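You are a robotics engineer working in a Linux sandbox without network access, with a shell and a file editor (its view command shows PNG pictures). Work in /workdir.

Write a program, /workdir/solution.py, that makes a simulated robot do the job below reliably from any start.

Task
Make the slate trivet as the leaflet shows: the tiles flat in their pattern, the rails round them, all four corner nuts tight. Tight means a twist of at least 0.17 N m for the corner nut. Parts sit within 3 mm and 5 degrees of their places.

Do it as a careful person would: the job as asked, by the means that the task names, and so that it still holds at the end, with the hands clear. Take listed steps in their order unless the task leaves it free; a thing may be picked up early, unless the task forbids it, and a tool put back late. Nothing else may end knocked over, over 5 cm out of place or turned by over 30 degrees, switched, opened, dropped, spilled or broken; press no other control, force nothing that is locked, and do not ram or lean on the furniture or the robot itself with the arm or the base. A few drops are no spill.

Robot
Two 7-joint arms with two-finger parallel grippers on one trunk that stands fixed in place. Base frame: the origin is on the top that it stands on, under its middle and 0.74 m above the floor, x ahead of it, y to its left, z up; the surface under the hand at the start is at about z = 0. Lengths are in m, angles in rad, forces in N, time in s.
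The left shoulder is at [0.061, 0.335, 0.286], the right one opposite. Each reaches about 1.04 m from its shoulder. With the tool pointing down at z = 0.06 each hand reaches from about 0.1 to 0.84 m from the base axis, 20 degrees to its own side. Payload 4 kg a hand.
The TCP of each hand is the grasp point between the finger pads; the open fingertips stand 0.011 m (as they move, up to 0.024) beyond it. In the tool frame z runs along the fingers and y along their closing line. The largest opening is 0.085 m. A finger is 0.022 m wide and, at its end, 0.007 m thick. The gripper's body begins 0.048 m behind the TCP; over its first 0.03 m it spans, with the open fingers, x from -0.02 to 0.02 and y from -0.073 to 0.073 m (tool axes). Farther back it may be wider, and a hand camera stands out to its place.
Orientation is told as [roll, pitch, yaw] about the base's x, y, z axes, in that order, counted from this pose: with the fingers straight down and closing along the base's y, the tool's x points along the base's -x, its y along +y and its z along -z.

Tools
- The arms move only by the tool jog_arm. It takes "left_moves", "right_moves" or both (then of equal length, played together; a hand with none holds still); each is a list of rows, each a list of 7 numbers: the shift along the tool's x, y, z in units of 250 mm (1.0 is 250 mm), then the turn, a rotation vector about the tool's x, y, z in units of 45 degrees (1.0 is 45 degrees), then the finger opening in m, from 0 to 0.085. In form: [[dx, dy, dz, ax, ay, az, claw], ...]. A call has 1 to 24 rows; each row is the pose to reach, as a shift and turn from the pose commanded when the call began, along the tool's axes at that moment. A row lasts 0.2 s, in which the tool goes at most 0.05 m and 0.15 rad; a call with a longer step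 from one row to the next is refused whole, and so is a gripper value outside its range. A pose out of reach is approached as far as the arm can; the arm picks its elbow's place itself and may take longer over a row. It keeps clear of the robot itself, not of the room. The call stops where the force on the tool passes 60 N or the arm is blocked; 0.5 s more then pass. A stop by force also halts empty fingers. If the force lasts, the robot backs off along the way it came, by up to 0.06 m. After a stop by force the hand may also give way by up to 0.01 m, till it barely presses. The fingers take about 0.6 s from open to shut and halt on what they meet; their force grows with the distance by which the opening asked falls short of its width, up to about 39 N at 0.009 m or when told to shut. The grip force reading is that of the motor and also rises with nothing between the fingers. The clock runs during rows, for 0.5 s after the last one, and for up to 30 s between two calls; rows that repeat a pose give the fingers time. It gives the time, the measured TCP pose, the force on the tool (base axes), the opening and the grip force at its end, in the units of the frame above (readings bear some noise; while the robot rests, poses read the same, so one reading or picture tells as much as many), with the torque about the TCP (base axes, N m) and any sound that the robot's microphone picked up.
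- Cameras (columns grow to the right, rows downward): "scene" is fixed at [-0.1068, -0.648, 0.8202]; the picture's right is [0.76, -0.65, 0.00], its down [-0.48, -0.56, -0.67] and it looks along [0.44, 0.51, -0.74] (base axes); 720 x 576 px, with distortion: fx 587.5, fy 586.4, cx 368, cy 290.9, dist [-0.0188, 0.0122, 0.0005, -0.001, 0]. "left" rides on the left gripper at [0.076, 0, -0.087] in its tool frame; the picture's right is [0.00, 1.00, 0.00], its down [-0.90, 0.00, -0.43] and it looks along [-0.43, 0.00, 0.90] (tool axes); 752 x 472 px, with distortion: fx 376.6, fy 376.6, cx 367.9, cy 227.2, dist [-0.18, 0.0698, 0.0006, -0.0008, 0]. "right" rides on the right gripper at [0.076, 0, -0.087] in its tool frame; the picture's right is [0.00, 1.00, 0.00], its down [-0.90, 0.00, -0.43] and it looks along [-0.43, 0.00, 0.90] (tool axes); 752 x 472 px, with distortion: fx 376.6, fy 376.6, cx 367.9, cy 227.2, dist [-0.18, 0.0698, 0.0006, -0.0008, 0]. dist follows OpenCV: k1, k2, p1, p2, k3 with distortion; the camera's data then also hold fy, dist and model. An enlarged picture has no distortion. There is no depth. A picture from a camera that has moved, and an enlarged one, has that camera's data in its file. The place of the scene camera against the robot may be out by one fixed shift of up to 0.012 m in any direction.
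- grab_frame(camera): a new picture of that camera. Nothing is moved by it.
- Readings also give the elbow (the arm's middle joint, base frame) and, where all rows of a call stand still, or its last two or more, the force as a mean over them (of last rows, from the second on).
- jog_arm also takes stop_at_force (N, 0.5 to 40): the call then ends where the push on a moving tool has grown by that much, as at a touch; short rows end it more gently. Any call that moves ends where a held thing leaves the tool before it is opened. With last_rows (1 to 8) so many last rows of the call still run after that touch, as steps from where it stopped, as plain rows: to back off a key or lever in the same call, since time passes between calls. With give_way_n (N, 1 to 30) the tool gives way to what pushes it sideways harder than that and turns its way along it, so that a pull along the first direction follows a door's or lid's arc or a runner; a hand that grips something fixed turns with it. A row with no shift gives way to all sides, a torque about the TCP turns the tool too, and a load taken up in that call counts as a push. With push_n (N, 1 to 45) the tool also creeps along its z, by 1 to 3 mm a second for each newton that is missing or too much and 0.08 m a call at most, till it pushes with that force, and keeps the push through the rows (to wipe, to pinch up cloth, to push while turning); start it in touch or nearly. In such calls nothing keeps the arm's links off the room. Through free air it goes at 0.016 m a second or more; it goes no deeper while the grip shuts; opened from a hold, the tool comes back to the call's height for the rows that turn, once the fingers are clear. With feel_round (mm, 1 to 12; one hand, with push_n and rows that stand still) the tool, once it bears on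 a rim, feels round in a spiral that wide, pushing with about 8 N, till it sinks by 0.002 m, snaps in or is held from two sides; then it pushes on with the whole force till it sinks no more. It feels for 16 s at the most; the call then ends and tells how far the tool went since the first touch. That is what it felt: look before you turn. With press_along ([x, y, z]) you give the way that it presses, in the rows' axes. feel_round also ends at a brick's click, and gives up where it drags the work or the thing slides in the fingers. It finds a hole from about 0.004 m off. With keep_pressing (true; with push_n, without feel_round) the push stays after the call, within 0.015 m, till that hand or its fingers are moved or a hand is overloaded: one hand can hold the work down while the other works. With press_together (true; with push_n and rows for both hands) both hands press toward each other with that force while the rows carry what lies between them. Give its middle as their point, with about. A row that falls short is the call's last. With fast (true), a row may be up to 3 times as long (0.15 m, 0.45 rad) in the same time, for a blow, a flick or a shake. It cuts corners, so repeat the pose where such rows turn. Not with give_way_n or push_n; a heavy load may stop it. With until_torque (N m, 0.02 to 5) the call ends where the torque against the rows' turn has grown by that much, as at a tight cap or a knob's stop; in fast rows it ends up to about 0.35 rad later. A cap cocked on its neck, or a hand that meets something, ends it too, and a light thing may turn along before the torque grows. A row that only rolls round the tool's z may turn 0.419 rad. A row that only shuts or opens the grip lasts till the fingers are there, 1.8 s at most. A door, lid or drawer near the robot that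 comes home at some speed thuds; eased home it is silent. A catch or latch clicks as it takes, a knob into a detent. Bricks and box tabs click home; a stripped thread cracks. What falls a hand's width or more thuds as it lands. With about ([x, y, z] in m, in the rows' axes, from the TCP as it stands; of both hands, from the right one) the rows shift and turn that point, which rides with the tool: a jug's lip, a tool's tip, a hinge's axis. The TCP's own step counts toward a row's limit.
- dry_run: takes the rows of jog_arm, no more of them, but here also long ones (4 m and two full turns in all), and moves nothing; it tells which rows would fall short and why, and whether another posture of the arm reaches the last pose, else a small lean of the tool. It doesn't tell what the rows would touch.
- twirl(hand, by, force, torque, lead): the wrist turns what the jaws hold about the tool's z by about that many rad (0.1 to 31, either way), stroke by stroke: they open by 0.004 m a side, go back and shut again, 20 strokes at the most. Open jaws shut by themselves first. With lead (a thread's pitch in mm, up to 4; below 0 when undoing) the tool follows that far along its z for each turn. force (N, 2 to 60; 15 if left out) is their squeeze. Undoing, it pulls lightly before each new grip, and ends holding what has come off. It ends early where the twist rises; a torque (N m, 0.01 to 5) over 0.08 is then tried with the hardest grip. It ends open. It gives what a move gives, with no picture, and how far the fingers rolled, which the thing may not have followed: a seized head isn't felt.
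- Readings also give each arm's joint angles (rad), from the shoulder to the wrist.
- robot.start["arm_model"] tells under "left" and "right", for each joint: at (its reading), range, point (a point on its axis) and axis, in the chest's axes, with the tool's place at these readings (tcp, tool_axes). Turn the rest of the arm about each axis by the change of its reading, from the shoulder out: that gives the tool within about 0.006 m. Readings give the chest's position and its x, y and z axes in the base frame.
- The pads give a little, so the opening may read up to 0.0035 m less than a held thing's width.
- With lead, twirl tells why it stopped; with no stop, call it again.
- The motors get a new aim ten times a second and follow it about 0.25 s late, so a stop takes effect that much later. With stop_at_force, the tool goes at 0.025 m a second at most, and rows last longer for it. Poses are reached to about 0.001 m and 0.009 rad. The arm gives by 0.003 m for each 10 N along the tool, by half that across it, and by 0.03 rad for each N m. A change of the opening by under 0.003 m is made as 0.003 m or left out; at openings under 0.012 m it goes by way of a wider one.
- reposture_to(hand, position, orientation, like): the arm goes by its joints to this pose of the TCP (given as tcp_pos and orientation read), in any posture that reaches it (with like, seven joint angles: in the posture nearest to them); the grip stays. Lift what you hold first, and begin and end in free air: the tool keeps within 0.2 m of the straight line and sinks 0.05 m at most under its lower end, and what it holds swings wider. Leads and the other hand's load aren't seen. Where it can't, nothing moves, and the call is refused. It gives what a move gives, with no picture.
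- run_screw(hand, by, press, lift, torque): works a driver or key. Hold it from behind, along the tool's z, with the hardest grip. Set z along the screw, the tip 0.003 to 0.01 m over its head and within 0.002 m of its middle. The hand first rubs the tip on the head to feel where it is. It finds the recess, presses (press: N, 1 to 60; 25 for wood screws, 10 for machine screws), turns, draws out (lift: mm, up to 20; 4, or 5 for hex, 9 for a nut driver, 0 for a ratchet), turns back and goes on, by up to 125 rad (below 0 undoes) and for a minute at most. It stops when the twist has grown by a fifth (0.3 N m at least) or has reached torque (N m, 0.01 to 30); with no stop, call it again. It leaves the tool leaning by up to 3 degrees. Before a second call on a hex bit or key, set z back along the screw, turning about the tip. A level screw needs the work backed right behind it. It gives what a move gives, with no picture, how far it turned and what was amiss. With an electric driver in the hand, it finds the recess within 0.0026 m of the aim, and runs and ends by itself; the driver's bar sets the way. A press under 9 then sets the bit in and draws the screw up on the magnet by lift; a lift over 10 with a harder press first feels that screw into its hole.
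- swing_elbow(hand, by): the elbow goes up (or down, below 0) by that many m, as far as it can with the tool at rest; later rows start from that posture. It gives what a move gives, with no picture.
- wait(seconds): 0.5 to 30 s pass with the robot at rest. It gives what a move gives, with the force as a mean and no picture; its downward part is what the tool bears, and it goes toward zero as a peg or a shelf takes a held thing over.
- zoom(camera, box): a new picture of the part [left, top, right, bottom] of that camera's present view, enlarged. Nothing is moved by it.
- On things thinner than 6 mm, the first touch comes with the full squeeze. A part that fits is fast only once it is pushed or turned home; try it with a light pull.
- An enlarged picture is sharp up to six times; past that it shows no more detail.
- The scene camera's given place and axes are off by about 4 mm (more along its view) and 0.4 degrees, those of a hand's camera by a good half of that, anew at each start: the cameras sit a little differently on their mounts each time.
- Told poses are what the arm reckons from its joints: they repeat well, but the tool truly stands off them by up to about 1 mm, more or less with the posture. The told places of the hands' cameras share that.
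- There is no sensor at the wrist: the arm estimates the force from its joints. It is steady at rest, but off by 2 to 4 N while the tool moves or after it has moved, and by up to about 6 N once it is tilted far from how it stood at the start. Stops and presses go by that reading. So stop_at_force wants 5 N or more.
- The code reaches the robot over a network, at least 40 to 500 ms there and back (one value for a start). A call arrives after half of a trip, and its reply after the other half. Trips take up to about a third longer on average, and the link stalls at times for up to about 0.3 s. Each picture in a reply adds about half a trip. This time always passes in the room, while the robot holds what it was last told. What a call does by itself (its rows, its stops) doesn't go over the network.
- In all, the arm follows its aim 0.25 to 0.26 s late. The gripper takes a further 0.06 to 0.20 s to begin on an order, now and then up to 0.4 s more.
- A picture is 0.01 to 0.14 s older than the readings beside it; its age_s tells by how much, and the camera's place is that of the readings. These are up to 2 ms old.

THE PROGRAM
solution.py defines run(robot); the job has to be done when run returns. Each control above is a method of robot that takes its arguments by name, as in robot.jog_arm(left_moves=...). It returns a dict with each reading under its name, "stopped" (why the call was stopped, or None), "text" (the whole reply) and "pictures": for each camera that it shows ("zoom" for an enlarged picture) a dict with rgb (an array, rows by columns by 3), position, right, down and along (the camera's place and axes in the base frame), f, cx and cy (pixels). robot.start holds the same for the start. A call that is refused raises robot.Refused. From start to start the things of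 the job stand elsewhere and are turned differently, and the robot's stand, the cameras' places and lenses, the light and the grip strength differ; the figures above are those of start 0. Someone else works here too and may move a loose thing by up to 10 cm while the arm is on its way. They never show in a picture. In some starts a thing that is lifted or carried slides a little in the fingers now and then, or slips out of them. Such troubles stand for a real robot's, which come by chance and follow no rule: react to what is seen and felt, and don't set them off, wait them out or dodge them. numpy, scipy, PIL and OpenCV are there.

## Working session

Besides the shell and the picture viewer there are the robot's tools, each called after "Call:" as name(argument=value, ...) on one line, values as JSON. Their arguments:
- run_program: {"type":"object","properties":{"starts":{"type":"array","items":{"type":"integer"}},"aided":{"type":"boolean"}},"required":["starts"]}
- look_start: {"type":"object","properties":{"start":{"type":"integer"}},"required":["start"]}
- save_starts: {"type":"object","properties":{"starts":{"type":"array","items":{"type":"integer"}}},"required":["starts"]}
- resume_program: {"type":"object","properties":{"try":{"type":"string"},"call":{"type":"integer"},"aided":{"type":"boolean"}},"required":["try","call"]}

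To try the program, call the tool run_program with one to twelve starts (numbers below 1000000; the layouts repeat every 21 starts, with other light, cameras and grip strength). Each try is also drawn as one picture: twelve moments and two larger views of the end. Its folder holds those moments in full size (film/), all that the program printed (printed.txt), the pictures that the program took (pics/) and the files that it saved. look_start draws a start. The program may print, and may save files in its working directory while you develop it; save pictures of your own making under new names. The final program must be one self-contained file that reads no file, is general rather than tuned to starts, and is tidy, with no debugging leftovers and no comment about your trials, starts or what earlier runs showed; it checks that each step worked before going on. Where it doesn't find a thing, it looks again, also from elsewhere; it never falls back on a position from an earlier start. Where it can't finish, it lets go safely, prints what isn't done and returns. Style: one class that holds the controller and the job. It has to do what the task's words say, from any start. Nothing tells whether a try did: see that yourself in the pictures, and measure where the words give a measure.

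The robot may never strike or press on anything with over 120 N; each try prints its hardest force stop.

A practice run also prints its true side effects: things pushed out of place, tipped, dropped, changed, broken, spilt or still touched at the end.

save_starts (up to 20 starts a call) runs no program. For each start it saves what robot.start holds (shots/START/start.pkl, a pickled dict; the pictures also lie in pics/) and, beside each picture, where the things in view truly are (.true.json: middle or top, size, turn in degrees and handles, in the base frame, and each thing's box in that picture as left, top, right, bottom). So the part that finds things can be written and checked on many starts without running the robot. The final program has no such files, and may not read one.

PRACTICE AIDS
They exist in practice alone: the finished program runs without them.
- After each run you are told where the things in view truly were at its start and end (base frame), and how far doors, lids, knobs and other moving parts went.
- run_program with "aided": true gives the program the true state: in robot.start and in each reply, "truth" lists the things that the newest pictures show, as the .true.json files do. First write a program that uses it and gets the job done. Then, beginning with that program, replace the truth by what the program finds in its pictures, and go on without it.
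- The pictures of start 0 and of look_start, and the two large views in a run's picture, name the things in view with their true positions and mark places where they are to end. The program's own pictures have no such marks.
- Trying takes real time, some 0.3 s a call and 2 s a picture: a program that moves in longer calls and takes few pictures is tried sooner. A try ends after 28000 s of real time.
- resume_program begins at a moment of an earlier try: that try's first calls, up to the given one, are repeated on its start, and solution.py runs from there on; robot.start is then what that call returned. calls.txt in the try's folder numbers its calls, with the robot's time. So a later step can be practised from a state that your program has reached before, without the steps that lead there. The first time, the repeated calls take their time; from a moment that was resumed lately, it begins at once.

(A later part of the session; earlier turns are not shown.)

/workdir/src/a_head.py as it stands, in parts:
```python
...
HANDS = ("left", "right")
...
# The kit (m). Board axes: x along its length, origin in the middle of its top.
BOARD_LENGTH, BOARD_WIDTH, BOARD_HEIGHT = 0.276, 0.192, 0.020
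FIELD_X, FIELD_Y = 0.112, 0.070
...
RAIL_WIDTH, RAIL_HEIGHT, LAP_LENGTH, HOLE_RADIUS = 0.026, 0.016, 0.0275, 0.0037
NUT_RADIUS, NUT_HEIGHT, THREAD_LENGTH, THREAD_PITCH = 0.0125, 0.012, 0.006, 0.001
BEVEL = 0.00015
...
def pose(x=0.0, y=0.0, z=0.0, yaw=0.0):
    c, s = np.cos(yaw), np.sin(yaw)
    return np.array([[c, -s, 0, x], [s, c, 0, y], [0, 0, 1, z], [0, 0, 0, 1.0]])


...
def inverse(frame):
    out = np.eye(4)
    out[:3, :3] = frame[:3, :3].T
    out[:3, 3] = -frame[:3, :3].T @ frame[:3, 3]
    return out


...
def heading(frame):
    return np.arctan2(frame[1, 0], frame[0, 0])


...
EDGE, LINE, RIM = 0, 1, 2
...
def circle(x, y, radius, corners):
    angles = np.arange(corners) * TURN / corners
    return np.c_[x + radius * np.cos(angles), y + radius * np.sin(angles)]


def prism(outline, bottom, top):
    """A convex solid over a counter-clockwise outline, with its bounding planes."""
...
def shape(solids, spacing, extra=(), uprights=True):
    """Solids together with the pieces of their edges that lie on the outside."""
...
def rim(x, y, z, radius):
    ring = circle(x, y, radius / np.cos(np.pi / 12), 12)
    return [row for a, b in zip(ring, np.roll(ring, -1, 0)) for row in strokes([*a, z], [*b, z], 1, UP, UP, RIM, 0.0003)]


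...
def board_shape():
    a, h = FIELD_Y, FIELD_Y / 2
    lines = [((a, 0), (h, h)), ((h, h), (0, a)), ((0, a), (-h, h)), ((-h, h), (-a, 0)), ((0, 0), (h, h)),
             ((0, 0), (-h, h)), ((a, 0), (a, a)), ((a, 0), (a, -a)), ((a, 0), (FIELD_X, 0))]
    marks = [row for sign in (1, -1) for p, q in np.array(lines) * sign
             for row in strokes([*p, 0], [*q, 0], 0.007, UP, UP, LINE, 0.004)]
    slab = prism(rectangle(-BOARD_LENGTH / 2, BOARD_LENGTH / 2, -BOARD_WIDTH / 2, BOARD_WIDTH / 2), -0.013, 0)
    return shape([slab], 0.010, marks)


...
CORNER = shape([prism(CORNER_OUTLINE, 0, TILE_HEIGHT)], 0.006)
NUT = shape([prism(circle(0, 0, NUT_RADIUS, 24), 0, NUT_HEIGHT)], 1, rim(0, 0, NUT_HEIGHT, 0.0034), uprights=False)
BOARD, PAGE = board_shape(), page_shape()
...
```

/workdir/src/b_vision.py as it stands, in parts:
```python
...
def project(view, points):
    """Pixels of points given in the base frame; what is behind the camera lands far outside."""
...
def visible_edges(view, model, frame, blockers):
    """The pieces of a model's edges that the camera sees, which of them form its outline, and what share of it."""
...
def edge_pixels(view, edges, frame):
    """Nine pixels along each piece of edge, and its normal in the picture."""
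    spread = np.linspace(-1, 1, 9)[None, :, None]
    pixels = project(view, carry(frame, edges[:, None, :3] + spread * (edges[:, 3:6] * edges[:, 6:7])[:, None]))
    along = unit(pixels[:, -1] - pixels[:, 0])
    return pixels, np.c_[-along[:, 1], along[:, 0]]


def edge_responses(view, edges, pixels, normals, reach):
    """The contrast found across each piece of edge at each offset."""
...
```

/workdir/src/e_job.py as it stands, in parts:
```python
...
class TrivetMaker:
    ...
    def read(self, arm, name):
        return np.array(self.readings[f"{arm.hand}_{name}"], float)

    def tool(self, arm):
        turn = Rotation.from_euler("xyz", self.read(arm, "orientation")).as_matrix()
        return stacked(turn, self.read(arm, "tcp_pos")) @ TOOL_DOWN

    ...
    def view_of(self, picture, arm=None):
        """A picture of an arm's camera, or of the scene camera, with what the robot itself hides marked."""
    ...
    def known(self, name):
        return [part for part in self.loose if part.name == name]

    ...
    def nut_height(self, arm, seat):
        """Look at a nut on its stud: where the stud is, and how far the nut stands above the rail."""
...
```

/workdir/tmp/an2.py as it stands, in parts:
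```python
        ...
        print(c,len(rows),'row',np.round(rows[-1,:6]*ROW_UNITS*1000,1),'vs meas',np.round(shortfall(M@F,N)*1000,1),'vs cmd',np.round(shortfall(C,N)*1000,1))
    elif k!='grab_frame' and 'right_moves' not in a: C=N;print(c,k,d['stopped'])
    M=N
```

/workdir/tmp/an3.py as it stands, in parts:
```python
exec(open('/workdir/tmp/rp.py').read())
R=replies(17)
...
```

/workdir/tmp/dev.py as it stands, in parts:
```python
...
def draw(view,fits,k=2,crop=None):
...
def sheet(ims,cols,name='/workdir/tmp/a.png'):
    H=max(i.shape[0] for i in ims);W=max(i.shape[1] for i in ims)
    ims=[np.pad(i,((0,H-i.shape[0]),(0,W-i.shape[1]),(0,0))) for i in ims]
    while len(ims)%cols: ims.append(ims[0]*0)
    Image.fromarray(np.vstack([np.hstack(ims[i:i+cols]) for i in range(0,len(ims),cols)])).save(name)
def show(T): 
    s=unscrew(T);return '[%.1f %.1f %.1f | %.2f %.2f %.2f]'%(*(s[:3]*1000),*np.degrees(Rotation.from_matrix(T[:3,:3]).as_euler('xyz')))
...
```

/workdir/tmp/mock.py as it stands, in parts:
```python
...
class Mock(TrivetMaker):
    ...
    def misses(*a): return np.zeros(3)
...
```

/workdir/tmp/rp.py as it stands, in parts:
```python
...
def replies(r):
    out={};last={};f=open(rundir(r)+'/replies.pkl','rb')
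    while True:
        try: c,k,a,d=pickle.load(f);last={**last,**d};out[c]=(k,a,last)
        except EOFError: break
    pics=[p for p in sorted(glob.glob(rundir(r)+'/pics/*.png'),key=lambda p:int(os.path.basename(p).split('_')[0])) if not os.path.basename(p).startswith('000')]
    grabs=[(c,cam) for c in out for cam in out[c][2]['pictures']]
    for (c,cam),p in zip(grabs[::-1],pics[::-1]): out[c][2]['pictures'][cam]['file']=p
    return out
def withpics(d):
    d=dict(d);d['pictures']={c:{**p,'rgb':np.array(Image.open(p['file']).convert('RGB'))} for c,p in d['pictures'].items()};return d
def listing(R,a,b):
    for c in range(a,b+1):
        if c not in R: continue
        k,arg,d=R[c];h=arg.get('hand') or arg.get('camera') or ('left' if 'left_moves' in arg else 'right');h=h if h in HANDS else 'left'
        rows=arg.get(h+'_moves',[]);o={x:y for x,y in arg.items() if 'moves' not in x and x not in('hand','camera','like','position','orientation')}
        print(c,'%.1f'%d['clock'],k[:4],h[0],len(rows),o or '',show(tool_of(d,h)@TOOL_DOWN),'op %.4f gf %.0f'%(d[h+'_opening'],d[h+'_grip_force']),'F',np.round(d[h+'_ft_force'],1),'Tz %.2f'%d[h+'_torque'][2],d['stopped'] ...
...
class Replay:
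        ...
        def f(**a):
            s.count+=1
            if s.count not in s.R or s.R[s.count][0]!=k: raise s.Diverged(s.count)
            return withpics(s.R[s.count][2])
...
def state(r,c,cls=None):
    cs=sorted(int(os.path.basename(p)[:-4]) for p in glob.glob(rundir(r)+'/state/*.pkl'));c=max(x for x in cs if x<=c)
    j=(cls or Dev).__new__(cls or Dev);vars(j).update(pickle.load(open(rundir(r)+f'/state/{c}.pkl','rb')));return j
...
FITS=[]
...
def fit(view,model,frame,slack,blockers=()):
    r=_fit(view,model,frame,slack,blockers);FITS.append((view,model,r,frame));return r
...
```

```bash
cd /workdir && python - <<'P'
exec(open('/workdir/tmp/rp.py').read())
R=replies(17)
for c,(k,a,d) in R.items():
    if k=='twirl':
        print(c,d['clock']-R[c-1][2]['clock'],d['text'][:700]); print()
listing(R,520,531)
listing(R,598,609)
P
```

```text
509 11.5 clock: 780.8
left_tcp_pos: [0.3678, 0.1284, 0.0633]
left_orientation: [0.003, 0.0, 2.299]
left_ft_force: [0.7, 1.1, -1.0]
left_mean force: [0.72, 1.1, -0.86]
left_torque: [-0.35, 0.29, 0.12]
left_opening: 0.0355
left_grip_force: 0.0
left_joint angles: [0.202, 0.607, -0.515, 2.082, 0.529, 0.583, -0.248]
left_elbow: [0.294, 0.288, 0.633]
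right_tcp_pos: [0.0838, -0.6634, 0.2055]
right_orientation: [-0.002, 0.0, -2.888]
right_ft_force: [-0.6, -1.3, -0.5]
right_mean force: [-0.49, -1.4, -0.55]
right_torque: [0.13, -0.15, -0.01]
right_opening: 0.0141
right_grip_force: 0.0
right_joint angles: [-1.843, 0.216, -0.405, 1.995, 0.105, 0.951, 1.639]
right_elbow: [0.0309, -0.4132, 0.6969]
chest position: 

528 12.100000000000023 clock: 846.1
left_tcp_pos: [0.3676, 0.1286, 0.0627]
left_orientation: [0.002, -0.004, 2.274]
left_ft_force: [-0.1, 1.4, -0.6]
left_mean force: [-0.2, 1.35, -0.53]
left_torque: [-0.22, 0.07, 0.02]
left_opening: 0.0365
left_grip_force: 0.1
left_joint angles: [0.211, 0.606, -0.508, 2.08, 0.525, 0.585, -0.223]
left_elbow: [0.2929, 0.286, 0.6329]
right_tcp_pos: [0.0838, -0.6634, 0.2055]
right_orientation: [-0.002, 0.0, -2.888]
right_ft_force: [-0.4, -1.2, -0.6]
right_mean force: [-0.45, -1.16, -0.53]
right_torque: [0.12, -0.11, 0.0]
right_opening: 0.0141
right_grip_force: 0.1
right_joint angles: [-1.841, 0.216, -0.403, 1.995, 0.105, 0.951, 1.639]
right_elbow: [0.031, -0.413, 0.697]
chest position

549 12.199999999999932 clock: 912.8
left_tcp_pos: [0.3668, 0.1291, 0.0626]
left_orientation: [-0.001, -0.004, 2.236]
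left_ft_force: [-0.7, 3.2, 0.3]
left_mean force: [-0.75, 3.14, 0.36]
left_torque: [-0.51, -0.05, -0.14]
left_opening: 0.0365
left_grip_force: 0.0
left_joint angles: [0.208, 0.607, -0.515, 2.086, 0.541, 0.583, -0.202]
left_elbow: [0.2941, 0.2869, 0.6328]
right_tcp_pos: [0.0838, -0.6634, 0.2055]
right_orientation: [-0.002, 0.0, -2.888]
right_ft_force: [-0.6, -1.0, -0.5]
right_mean force: [-0.55, -1.02, -0.58]
right_torque: [0.1, -0.13, -0.02]
right_opening: 0.0141
right_grip_force: 0.1
right_joint angles: [-1.841, 0.216, -0.401, 1.995, 0.105, 0.951, 1.639]
right_elbow: [0.0311, -0.4129, 0.697]
chest p

570 12.299999999999955 clock: 980.0
left_tcp_pos: [0.3671, 0.1289, 0.0628]
left_orientation: [0.002, -0.005, 2.222]
left_ft_force: [0.0, 2.8, 0.1]
left_mean force: [-0.14, 2.95, 0.16]
left_torque: [-0.59, 0.1, 0.04]
left_opening: 0.0365
left_grip_force: 0.0
left_joint angles: [0.185, 0.616, -0.546, 2.08, 0.564, 0.597, -0.208]
left_elbow: [0.2979, 0.292, 0.6311]
right_tcp_pos: [0.0838, -0.6634, 0.2055]
right_orientation: [-0.002, 0.0, -2.888]
right_ft_force: [-0.3, -0.8, -0.4]
right_mean force: [-0.31, -0.87, -0.45]
right_torque: [0.1, -0.08, -0.01]
right_opening: 0.0141
right_grip_force: 0.0
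right_joint angles: [-1.84, 0.216, -0.401, 1.995, 0.105, 0.951, 1.641]
right_elbow: [0.031, -0.413, 0.697]
chest position: [

588 12.400000000000091 clock: 1046.7
left_tcp_pos: [0.3665, 0.1298, 0.0625]
left_orientation: [0.003, -0.003, 2.189]
left_ft_force: [-0.4, 0.9, -0.1]
left_mean force: [-0.35, 0.91, -0.07]
left_torque: [-0.19, -0.01, -0.17]
left_opening: 0.0365
left_grip_force: 0.1
left_joint angles: [0.171, 0.62, -0.564, 2.086, 0.581, 0.597, -0.19]
left_elbow: [0.2989, 0.2951, 0.6301]
right_tcp_pos: [0.0838, -0.6634, 0.2055]
right_orientation: [-0.002, 0.0, -2.888]
right_ft_force: [-0.3, -0.8, -0.3]
right_mean force: [-0.38, -0.79, -0.19]
right_torque: [0.09, -0.08, 0.0]
right_opening: 0.0141
right_grip_force: 0.1
right_joint angles: [-1.84, 0.216, -0.4, 1.995, 0.103, 0.951, 1.641]
right_elbow: [0.0312, -0.413, 0.6969]
chest posit

606 17.799999999999955 clock: 1119.8
left_tcp_pos: [0.3684, 0.1293, 0.0638]
left_orientation: [-0.005, 0.004, -0.642]
left_ft_force: [0.2, 1.0, 0.1]
left_mean force: [-0.09, 0.95, 0.34]
left_torque: [-0.32, 0.13, -0.11]
left_opening: 0.0371
left_grip_force: 0.1
left_joint angles: [-0.124, 0.852, -1.072, 2.068, 1.009, 0.887, 2.238]
left_elbow: [0.3691, 0.3781, 0.5669]
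right_tcp_pos: [0.0838, -0.6634, 0.2054]
right_orientation: [-0.002, 0.0, -2.888]
right_ft_force: [-0.5, -0.9, -0.2]
right_mean force: [-0.42, -0.79, -0.13]
right_torque: [0.1, -0.11, -0.02]
right_opening: 0.0141
right_grip_force: 0.0
right_joint angles: [-1.838, 0.216, -0.4, 1.995, 0.103, 0.951, 1.641]
right_elbow: [0.031, -0.413, 0.697]
chest positi

626 17.700000000000045 clock: 1195.0
left_tcp_pos: [0.3669, 0.1288, 0.0647]
left_orientation: [-0.005, -0.002, -0.668]
left_ft_force: [-0.1, -0.2, 0.5]
left_mean force: [0.11, -0.15, 0.47]
left_torque: [-0.09, 0.03, -0.1]
left_opening: 0.0371
left_grip_force: 0.0
left_joint angles: [-0.119, 0.838, -1.061, 2.077, 1.004, 0.869, 2.264]
left_elbow: [0.3661, 0.375, 0.5722]
right_tcp_pos: [0.0839, -0.6634, 0.2054]
right_orientation: [-0.002, 0.0, -2.888]
right_ft_force: [-0.7, -0.9, -0.4]
right_mean force: [-0.61, -0.93, -0.39]
right_torque: [0.1, -0.14, -0.02]
right_opening: 0.0141
right_grip_force: 0.0
right_joint angles: [-1.838, 0.216, -0.398, 1.995, 0.103, 0.951, 1.641]
right_elbow: [0.0311, -0.4131, 0.6968]
chest 

520 794.0 jog_ l 1  [366.9 128.9 64.6 | 0.52 -0.11 -110.01] op 0.0355 gf 0 F [0.6 1.9 0.4] Tz -0.01  
521 794.8 jog_ l 1  [367.3 128.7 63.8 | -0.23 -0.11 -110.01] op 0.0355 gf 0 F [0.9 2.3 0.9] Tz -0.02  
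522 799.0 jog_ l 12  [367.3 128.3 64.5 | 0.00 0.11 20.91] op 0.0248 gf 22 F [-2.3  2.1  3.7] Tz -0.11  
523 807.4 jog_ l 24  [367.3 128.2 64.4 | 0.23 0.00 20.68] op 0.0248 gf 22 F [-1.5  3.   3.7] Tz 0.11  
524 815.5 jog_ l 24  [367.1 128.3 64.3 | 0.00 0.11 20.68] op 0.0248 gf 22 F [-2.4  0.9  2.5] Tz 0.03  
525 823.2 jog_ l 24  [367.6 128.4 64.2 | 0.11 -0.11 21.08] op 0.0248 gf 22 F [-0.8  2.6  1.5] Tz 0.10  
526 831.0 jog_ l 24  [367.3 128.3 64.2 | 0.23 0.11 20.97] op 0.0248 gf 21 F [-3.   2.6  2.4] Tz 0.05  
527 834.0 jog_ l 11  [367.6 128.4 63.0 | 0.11 -0.11 135.91] op 0.0352 gf 0 F [-0.1  1.   0. ] Tz -0.06  
528 846.1 twir l 0 {'by': 3.0, 'torque': 0.22, 'force': 40, 'lead': 1.0} [367.6 128.6 62.7 | 0.11 -0.23 130.29] op 0.0365 gf 0 F [-0.1  1.4 -0.6] Tz 0.02 the twist at the wrist rose to the torque asked for 
529 846.9 jog_ l 1  [367.6 128.6 62.7 | 0.11 -0.23 130.29] op 0.0365 gf 0 F [-0.2  1.2 -0.6] Tz 0.02  
530 847.9 jog_ l 2  [367.4 128.6 103.2 | 0.11 -0.23 130.29] op 0.0365 gf 0 F [0.6 2.5 0.5] Tz -0.15  
531 847.9 grab l 0  [367.4 128.6 103.2 | 0.11 -0.23 130.29] op 0.0365 gf 0 F [0.6 2.5 0.5] Tz -0.15  ['582_left.png']
598 1060.8 jog_ l 4 {'stop_at_force': 8} [366.4 128.8 63.8 | 0.11 0.00 -109.89] op 0.0365 gf 0 F [ 0.9  2.9 -0.1] Tz 0.00  
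599 1061.6 jog_ l 1  [366.4 128.7 63.8 | 0.17 0.00 -109.89] op 0.0365 gf 0 F [0.9 2.9 0. ] Tz 0.02  
600 1065.7 jog_ l 12  [366.1 128.5 64.3 | 0.00 0.00 20.68] op 0.0248 gf 22 F [-0.9  2.5  3.9] Tz 0.14  
601 1073.9 jog_ l 24  [366.1 128.5 64.2 | -0.11 0.00 20.63] op 0.0248 gf 22 F [-2.4  2.   1.6] Tz 0.15  
602 1082.0 jog_ l 24  [366.4 128.6 64.2 | -0.00 0.17 21.03] op 0.0248 gf 22 F [0.9 0.9 3.3] Tz 0.02  
603 1090.2 jog_ l 24  [366.1 128.5 64.3 | -0.11 -0.00 20.51] op 0.0248 gf 22 F [-2.3  1.8  4.8] Tz 0.20  
604 1098.5 jog_ l 24  [366.4 128.7 64.3 | -0.11 0.11 20.68] op 0.0248 gf 21 F [-1.7  2.4  4.8] Tz 0.15  
605 1102.0 jog_ l 11  [366.8 128.6 63.6 | 0.29 -0.11 135.62] op 0.0347 gf 0 F [ 0.6  1.2 -0.5] Tz 0.09  
606 1119.8 twir l 0 {'by': 3.0, 'torque': 0.22, 'force': 40, 'lead': 1.0} [368.4 129.3 63.8 | -0.29 0.23 -36.78] op 0.0371 gf 0 F [0.2 1.  0.1] Tz -0.11  
607 1121.0 jog_ l 1  [368.3 129.3 63.7 | -0.40 0.17 -36.78] op 0.0339 gf 0 F [0.3 1.  0. ] Tz -0.11  
608 1122.0 jog_ l 2  [368.1 128.8 104.0 | -0.29 0.11 -36.78] op 0.0339 gf 0 F [ 0.4  1.3 -0.6] Tz -0.04  
609 1122.0 grab l 0  [368.1 128.8 104.0 | -0.29 0.11 -36.78] op 0.0339 gf 0 F [ 0.4  1.3 -0.6] Tz -0.04  ['665_left.png']
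```

```bash
cd /workdir && cat > tmp/th.py <<'P'
exec(open('/workdir/tmp/rp.py').read())
R=replies(17)
print({k for c in R for k in R[c][2]}, [ (c,R[c][2].get('sound')) for c in R if R[c][2].get('sound')][:5])
j=state(17,30)
top=Item(solids=BOARD.solids,edges=BOARD.edges[BOARD.edges[:,2]>-0.001])
ims=[]
for c,(k,a,d) in R.items():
    if k!='grab_frame' or c>60: continue
    h=a['camera'];arm=j.arms[HANDS.index(h)];j.readings.update(d)
    v=j.view_of(withpics(d)['pictures'][h],arm)
    r=fit(v,top,j.board,(0.002,0.002,0.001,0.003,0.003,0.008))
    if r.seen<30: continue
    out=[]
    tot=0
    for th in np.arange(0.008,0.0215,0.001):
        m=shape([prism(BOARD.outline,-th,0)],0.01);m.edges=m.edges[m.edges[:,2]<-th+0.001]
        e,o,w=visible_edges(v,m,r.frame,[])
        if len(e)<5: out.append(0);continue
        px,n=edge_pixels(v,e,r.frame);off,resp=edge_responses(v,e,px,n,1)
        out.append(resp[:,len(off)//2].mean())
    print(c,h,'share %.2f'%r.share,len(e),np.round(out,2))
    if max(out)>0 and len(ims)<4: ims.append(draw(v,[fit(v,BOARD,r.frame,(0,0,0,0,0,0))],1))
sheet(ims,2)
P
python tmp/th.py
```

```text
{'stopped in row 4 (left hand)', 'right_joint angles', 'stopped', 'right_grip_force', 'right_orientation', 'right_ft_force', 'pictures', 'left_opening', 'fingers rolled', "left joints allow a turn about the tool's z of", 'left_elbow', 'left_torque', 'strokes', 'left_grip_force', 'stopped in row 3 (left hand)', 'left_joint angles', 'right_opening', 'text', 'right_torque', "right joints allow a turn about the tool's z of", 'right_tcp_pos', 'left_tcp_pos', 'stopped in row 5 (left hand)', 'right_elbow', 'clock', 'chest axes', 'right_mean force', 'taken', 'left_ft_force', 'stopped in row 3 (right hand)', 'left_orientation', 'left_mean force', 'chest position'}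 []
2 left share 0.99 0 [0 0 0 0 0 0 0 0 0 0 0 0 0 0]
4 left share 0.90 0 [0 0 0 0 0 0 0 0 0 0 0 0 0 0]
6 left share 0.98 0 [0 0 0 0 0 0 0 0 0 0 0 0 0 0]
8 left share 0.88 0 [0 0 0 0 0 0 0 0 0 0 0 0 0 0]
11 right share 0.97 0 [0 0 0 0 0 0 0 0 0 0 0 0 0 0]
13 right share 0.89 0 [0 0 0 0 0 0 0 0 0 0 0 0 0 0]
15 right share 0.98 0 [0 0 0 0 0 0 0 0 0 0 0 0 0 0]
17 right share 0.90 0 [0 0 0 0 0 0 0 0 0 0 0 0 0 0]
19 right share 0.99 46 [0.35 0.35 0.35 0.37 0.38 0.4  0.43 0.46 0.49 0.51 0.51 0.49 0.46 0.43]
21 right share 0.96 0 [0 0 0 0 0 0 0 0 0 0 0 0 0 0]
23 right share 0.97 19 [0.08 0.09 0.11 0.14 0.16 0.19 0.22 0.28 0.37 0.44 0.44 0.38 0.3  0.22]
25 right share 1.00 0 [0 0 0 0 0 0 0 0 0 0 0 0 0 0]
30 left share 0.99 19 [0.07 0.1  0.12 0.11 0.12 0.16 0.23 0.33 0.42 0.49 0.49 0.43 0.31 0.2 ]
34 left share 1.00 20 [0.28 0.31 0.32 0.31 0.32 0.32 0.38 0.54 0.64 0.53 0.37 0.32 0.31 0.31]
42 left share 1.00 20 [0.28 0.29 0.3  0.31 0.34 0.34 0.39 0.54 0.66 0.55 0.39 0.32 0.31 0.33]
45 left share 1.00 0 [0 0 0 0 0 0 0 0 0 0 0 0 0 0]
47 left share 1.00 33 [0.18 0.19 0.2  0.22 0.26 0.33 0.43 0.55 0.61 0.58 0.47 0.34 0.24 0.17]
49 left share 1.00 0 [0 0 0 0 0 0 0 0 0 0 0 0 0 0]
53 left share 1.00 21 [0.07 0.06 0.07 0.1  0.15 0.23 0.33 0.43 0.51 0.54 0.51 0.43 0.33 0.23]
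58 left share 0.83 0 [0 0 0 0 0 0 0 0 0 0 0 0 0 0]
```

```bash
cd /workdir && sed -i 's/BOARD_WIDTH \/ 2, BOARD_WIDTH \/ 2), -0.013, 0)/BOARD_WIDTH \/ 2, BOARD_WIDTH \/ 2), -SLAB_HEIGHT, 0)/; s/^BOARD_LENGTH, BOARD_WIDTH, BOARD_HEIGHT = 0.276, 0.192, 0.020/BOARD_LENGTH, BOARD_WIDTH, BOARD_HEIGHT, SLAB_HEIGHT = 0.276, 0.192, 0.020, 0.0163/' src/a_head.py && cat > tmp/nh.py <<'P'
exec(open('/workdir/tmp/rp.py').read())
R=replies(17)
ims=[]
for c,(k,a,d) in R.items():
    if k!='grab_frame' or c<488: continue
    j=state(17,515);j.board=state(17,456).board
    h=a['camera'];arm=j.arms[HANDS.index(h)];j.readings.update(d)
    v=j.view_of(withpics(d)['pictures'][h],arm);j.look=lambda arm:v
    seat=[s for s in j.seats if s.name=='nut' and s.laid is not None][0]
    FITS.clear();b0=j.board
    m,hh=j.nut_height(arm,seat)
    print(c,'roll %.0f'%np.degrees(heading(j.tool(arm))),'h %.1f'%(hh*1000),np.round(m*1000,1),show(inverse(b0)@j.board),['%.2f'%f[2].share for f in FITS],np.round(FITS[0][2].doubt*1000,2))
    if c in(490,512,609,629): ims.append(draw(v,[FITS[0][2],max((f[2] for f in FITS[-3:]),key=lambda r:r.share)],1))
sheet(ims,2)
P
python tmp/nh.py
```

```text
488 roll 15 h 7.7 [368.5 129.1  43.1] [-0.1 0.2 -0.6 | -0.07 0.26 -0.03] ['0.92', '1.00', '0.97', '0.97'] [0.08 0.04 0.1  1.25 0.98 0.62]
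490 roll 70 h 8.1 [368.2 129.1  43.3] [0.3 0.3 -0.2 | -0.26 0.42 0.09] ['0.93', '1.00', '1.00', '1.00'] [0.08 0.08 0.15 1.51 1.39 0.88]
512 roll -48 h 2.9 [367.9 128.8  38.3] [0.1 0.4 -0.4 | -0.18 0.28 0.27] ['0.93', '0.92', '0.89', '0.89'] [0.06 0.11 0.25 2.45 2.36 1.1 ]
517 roll 70 h 2.2 [367.3 129.   37.5] [0.4 0.6 -0.2 | -0.29 0.37 0.32] ['0.93', '1.00', '1.00', '1.00'] [0.08 0.08 0.15 1.51 1.4  0.88]
531 roll -50 h 3.4 [367.5 129.   38.2] [0.3 0.8 -0.9 | -0.17 0.34 0.34] ['0.93', '0.92', '0.94', '0.97'] [0.06 0.1  0.25 2.39 2.32 1.08]
536 roll 70 h 2.1 [366.7 128.9  37.4] [0.2 1.0 -0.2 | -0.23 0.41 0.36] ['0.94', '0.97', '0.97', '0.97'] [0.08 0.08 0.16 1.52 1.35 0.87]
552 roll -52 h 3.2 [367.1 129.   38.2] [0.3 0.9 -0.7 | -0.14 0.36 0.36] ['0.94', '0.94', '0.97', '0.94'] [0.06 0.1  0.26 2.46 2.38 1.11]
557 roll 70 h 2.1 [366.4 129.   37.6] [0.4 1.3 -0.0 | -0.21 0.38 0.40] ['0.92', '0.97', '0.97', '0.97'] [0.08 0.08 0.15 1.48 1.34 0.87]
573 roll -53 h 3.1 [367.  129.   38.2] [0.3 1.1 -0.6 | -0.13 0.36 0.37] ['0.95', '0.94', '0.92', '0.94'] [0.06 0.11 0.26 2.47 2.38 1.14]
578 roll 70 h 2.3 [366.8 129.1  37.5] [0.5 0.9 -0.3 | -0.20 0.38 0.39] ['0.93', '0.92', '0.92', '0.92'] [0.08 0.08 0.15 1.48 1.33 0.86]
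591 roll -55 h 3.2 [366.8 129.4  38.1] [0.7 1.0 -0.7 | -0.14 0.37 0.40] ['0.98', '0.97', '0.92', '0.92'] [0.06 0.11 0.28 2.57 2.45 1.21]
596 roll 70 h 2.4 [366.4 129.1  37.9] [0.5 1.2 -0.1 | -0.16 0.38 0.35] ['0.91', '0.97', '0.97', '0.97'] [0.08 0.08 0.15 1.55 1.35 0.88]
609 roll 143 h 1.6 [366.4 129.5  37. ] [0.7 1.8 -0.8 | -0.03 0.25 0.24] ['0.90', '0.92', '0.92', '0.94'] [0.12 0.12 0.29 2.44 2.31 0.86]
613 roll 70 h 2.1 [366.5 129.2  37.8] [0.7 1.0 -0.1 | -0.15 0.31 0.40] ['0.94', '1.00', '1.00', '1.00'] [0.08 0.08 0.15 1.55 1.31 0.89]
629 roll 142 h 1.7 [366.2 129.5  37.3] [0.8 2.0 -0.6 | -0.02 0.22 0.29] ['0.89', '0.97', '0.97', '0.97'] [0.12 0.13 0.29 2.48 2.32 0.93]
```

View /workdir/tmp/a.png

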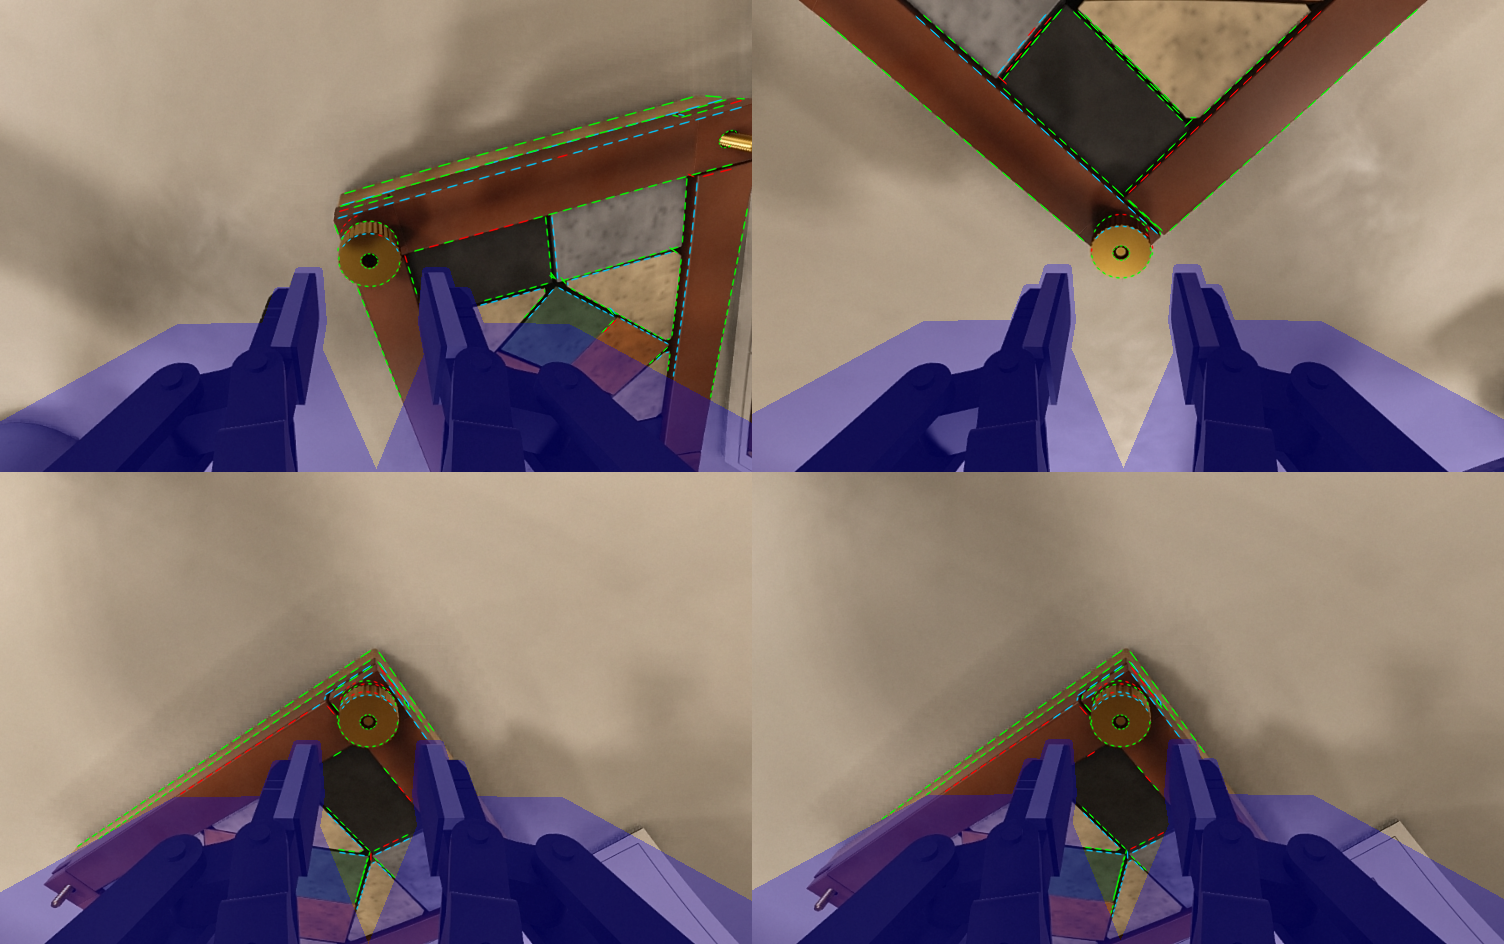

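```bash
cd /workdir && cat > tmp/nt.py <<'P'
exec(open('/workdir/tmp/rp.py').read())
R=replies(17)
j=state(17,456)
nuts=j.known('nut');obs=[[] for n in nuts]
for c,(k,a,d) in R.items():
    if k!='grab_frame' or c>459: continue
    h=a['camera'];arm=j.arms[HANDS.index(h)];j.readings.update(d)
    p=d['pictures'][h]
    v=None
    for n,o in zip(nuts,obs):
        if np.linalg.norm(n.frame[:3,3]-p['position'])>0.33: continue
        v=v or j.view_of(withpics(d)['pictures'][h],arm)
        r=fit(v,NUT,n.frame,(0.002,0.002,0.0003,0,0,0))
        if r.share>0.85 and r.whole>0.95: o.append((c,v,r))
for n,o in zip(nuts,obs):
    if len(o)<2: continue
    for name,sel in (('top',lambda e:e[:,2]>0.006),('bottom',lambda e:e[:,2]<0.006)):
        def f(x):
            out=[]
            for c,v,r in o:
                rr=Item(**vars(r));rr.good=r.good&sel(r.edges)
                out.append(misses(v,rr,pose(*x)@n.frame))
            return np.concatenate(out)
        s=least_squares(f,np.zeros(3),x_scale=1e-3,loss='soft_l1')
        print(name,np.round(n.frame[:2,3],3),len(o),np.round(s.x*1000,2),'rms %.2f'%np.sqrt(np.mean(s.fun**2)),[c for c,_,_ in o])
o=max(obs,key=len);ims=[]
for c,v,r in sorted(sum(obs,[]),key=lambda t:np.linalg.norm(t[2].frame[:3,3]-t[1].frame[:3,3]))[:8]:
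    x,y=project(v,r.frame[:3,3]+(0,0,.006)).astype(int);x=np.clip(x,50,700);y=np.clip(y,50,420)
    ims.append(draw(v,[],4,(x-48,y-48,x+48,y+48)))
sheet(ims,4)
P
python tmp/nt.py
```

```text
top [0.467 0.265] 15 [-1.2   0.83  2.59] rms 0.51 [84, 212, 285, 293, 300, 307, 314, 377, 384, 390, 397, 445, 450, 456, 458]
bottom [0.467 0.265] 15 [-1.18  0.86  3.61] rms 0.46 [84, 212, 285, 293, 300, 307, 314, 377, 384, 390, 397, 445, 450, 456, 458]
top [ 0.349 -0.397] 4 [-1.18 -0.06  0.83] rms 0.52 [318, 323, 328, 331]
bottom [ 0.349 -0.397] 4 [-1.26 -0.07  1.84] rms 0.43 [318, 323, 328, 331]
top [ 0.417 -0.452] 2 [-1.62  0.79  2.22] rms 0.71 [251, 323]
bottom [ 0.417 -0.452] 2 [-1.68  0.57  3.45] rms 0.58 [251, 323]
```

View /workdir/tmp/a.png

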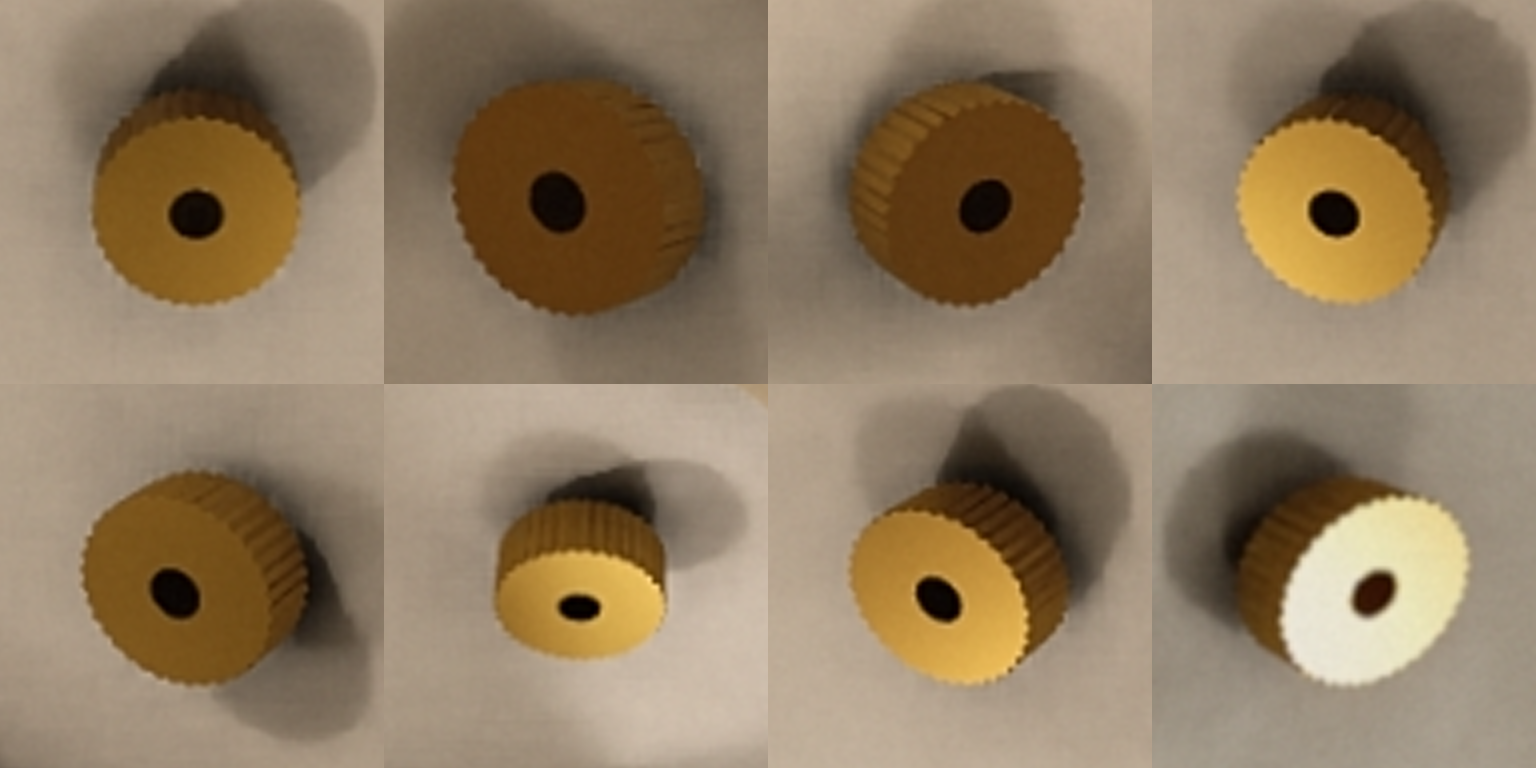

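```bash
cd /workdir && python - <<'P'
import re
s=open('src/a_head.py').read()
s=s.replace("NUT_RADIUS, NUT_HEIGHT, THREAD_LENGTH, THREAD_PITCH = 0.0125, 0.012, 0.006, 0.001","NUT_RADIUS, NUT_HEIGHT, NUT_COLLAR, THREAD_LENGTH, THREAD_PITCH = 0.0125, 0.014, 0.003, 0.006, 0.001")
s=s.replace("NUT = shape([prism(circle(0, 0, NUT_RADIUS, 24), 0, NUT_HEIGHT)], 1, rim(0, 0, NUT_HEIGHT, 0.0034), uprights=False)","NUT = shape([prism(circle(0, 0, NUT_RADIUS, 24), NUT_COLLAR, NUT_HEIGHT)], 1, rim(0, 0, NUT_HEIGHT, 0.0034), uprights=False)")
open('src/a_head.py','w').write(s)
P
cat > tmp/nt2.py <<'P'
exec(open('/workdir/tmp/nt.py').read().split("for n,o in zip(nuts,obs):\n    if len(o)<2")[0].replace('0.33','0.28'))
o=obs[int(np.argmax([len(o) for o in obs]))];print(len(o))
n=nuts[int(np.argmax([len(o) for o in obs]))]
def f(x):
    out=[]
    for c,v,r in o:
        rr=Item(**vars(r));e=r.edges.copy();rim_=e[:,13]==RIM;top=e[:,2]>0.006
        e[~rim_,:2]*=1+x[4]/NUT_RADIUS;e[rim_,:2]*=1+x[5]/0.0034;e[top,2]+=x[2];e[~top,2]+=x[3];rr.edges=e
        out.append(misses(v,rr,pose(*x[:2])@n.frame))
    return np.concatenate(out)
s=least_squares(f,np.zeros(6),x_scale=1e-3,loss='soft_l1');print(np.round(s.x*1000,2),np.sqrt(np.mean(s.fun**2)))
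for c,v,r in o: print(c,show(r.frame),'%.2f'%r.share,'%.3f'%np.linalg.norm(v.frame[:3,3]-r.frame[:3,3]))
# single view radius at fixed height
P
python tmp/nt2.py; python tmp/nh.py | cut -c1-60
```

```text
15
[-1.21  0.87  0.17  1.03  0.29 -0.11] 0.42470460782049557
84 [466.0 265.6 0.0 | -0.00 0.00 -0.00] 0.97 0.217
212 [466.3 266.8 0.0 | -0.00 -0.00 -0.00] 1.00 0.208
285 [465.8 266.8 0.1 | 0.00 -0.00 -0.00] 1.00 0.267
300 [466.0 266.9 0.0 | 0.00 -0.00 -0.00] 1.00 0.269
307 [466.3 266.8 0.1 | 0.00 -0.00 -0.00] 1.00 0.270
314 [466.2 266.3 0.1 | 0.00 -0.00 -0.00] 1.00 0.269
372 [465.4 266.2 0.1 | 0.00 0.00 -0.00] 0.94 0.252
377 [465.3 266.0 0.0 | 0.00 0.00 -0.00] 0.97 0.271
384 [465.0 266.3 0.1 | 0.00 0.00 -0.00] 1.00 0.259
390 [465.2 266.0 0.1 | 0.00 0.00 -0.00] 0.97 0.259
397 [465.1 266.2 0.1 | 0.00 0.00 -0.00] 0.94 0.258
445 [465.7 266.0 0.1 | 0.00 0.00 -0.00] 1.00 0.209
450 [465.4 265.9 0.1 | 0.00 0.00 -0.00] 0.97 0.239
456 [465.2 266.3 0.1 | 0.00 0.00 -0.00] 1.00 0.265
458 [465.8 266.3 0.1 | 0.00 0.00 -0.00] 1.00 0.195
488 roll 15 h 5.9 [368.6 129.1  41.3] [-0.1 0.2 -0.6 | -0.07
490 roll 70 h 6.3 [368.4 129.4  41.5] [0.3 0.3 -0.2 | -0.26 
512 roll -48 h 1.0 [367.9 128.8  36.2] [0.1 0.5 -0.6 | -0.20
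517 roll 70 h 0.4 [367.4 129.2  35.6] [0.3 0.6 -0.2 | -0.29 
531 roll -50 h 1.4 [367.6 128.9  36.2] [0.3 0.8 -0.9 | -0.16
536 roll 70 h 0.2 [366.9 129.1  35.5] [0.3 1.0 -0.2 | -0.24 
552 roll -52 h 1.2 [367.2 128.8  36.3] [0.3 0.9 -0.6 | -0.14
557 roll 70 h 0.3 [366.7 129.4  35.9] [0.5 1.3 0.0 | -0.21 0
573 roll -53 h 1.3 [367.  128.9  36.4] [0.3 1.0 -0.6 | -0.13
578 roll 70 h 0.5 [367.1 129.3  35.7] [0.5 0.9 -0.3 | -0.20 
591 roll -55 h 1.5 [366.9 129.1  36.3] [0.8 0.9 -0.9 | -0.15
596 roll 70 h 0.2 [366.6 129.2  35.7] [0.4 1.2 -0.2 | -0.17 
609 roll 143 h -0.6 [366.5 129.4  34.7] [0.7 1.8 -0.8 | -0.0
613 roll 70 h 0.2 [366.6 129.5  35.8] [0.8 1.0 -0.1 | -0.16 
629 roll 142 h -0.0 [366.1 129.6  35.6] [0.8 2.0 -0.6 | -0.0
```

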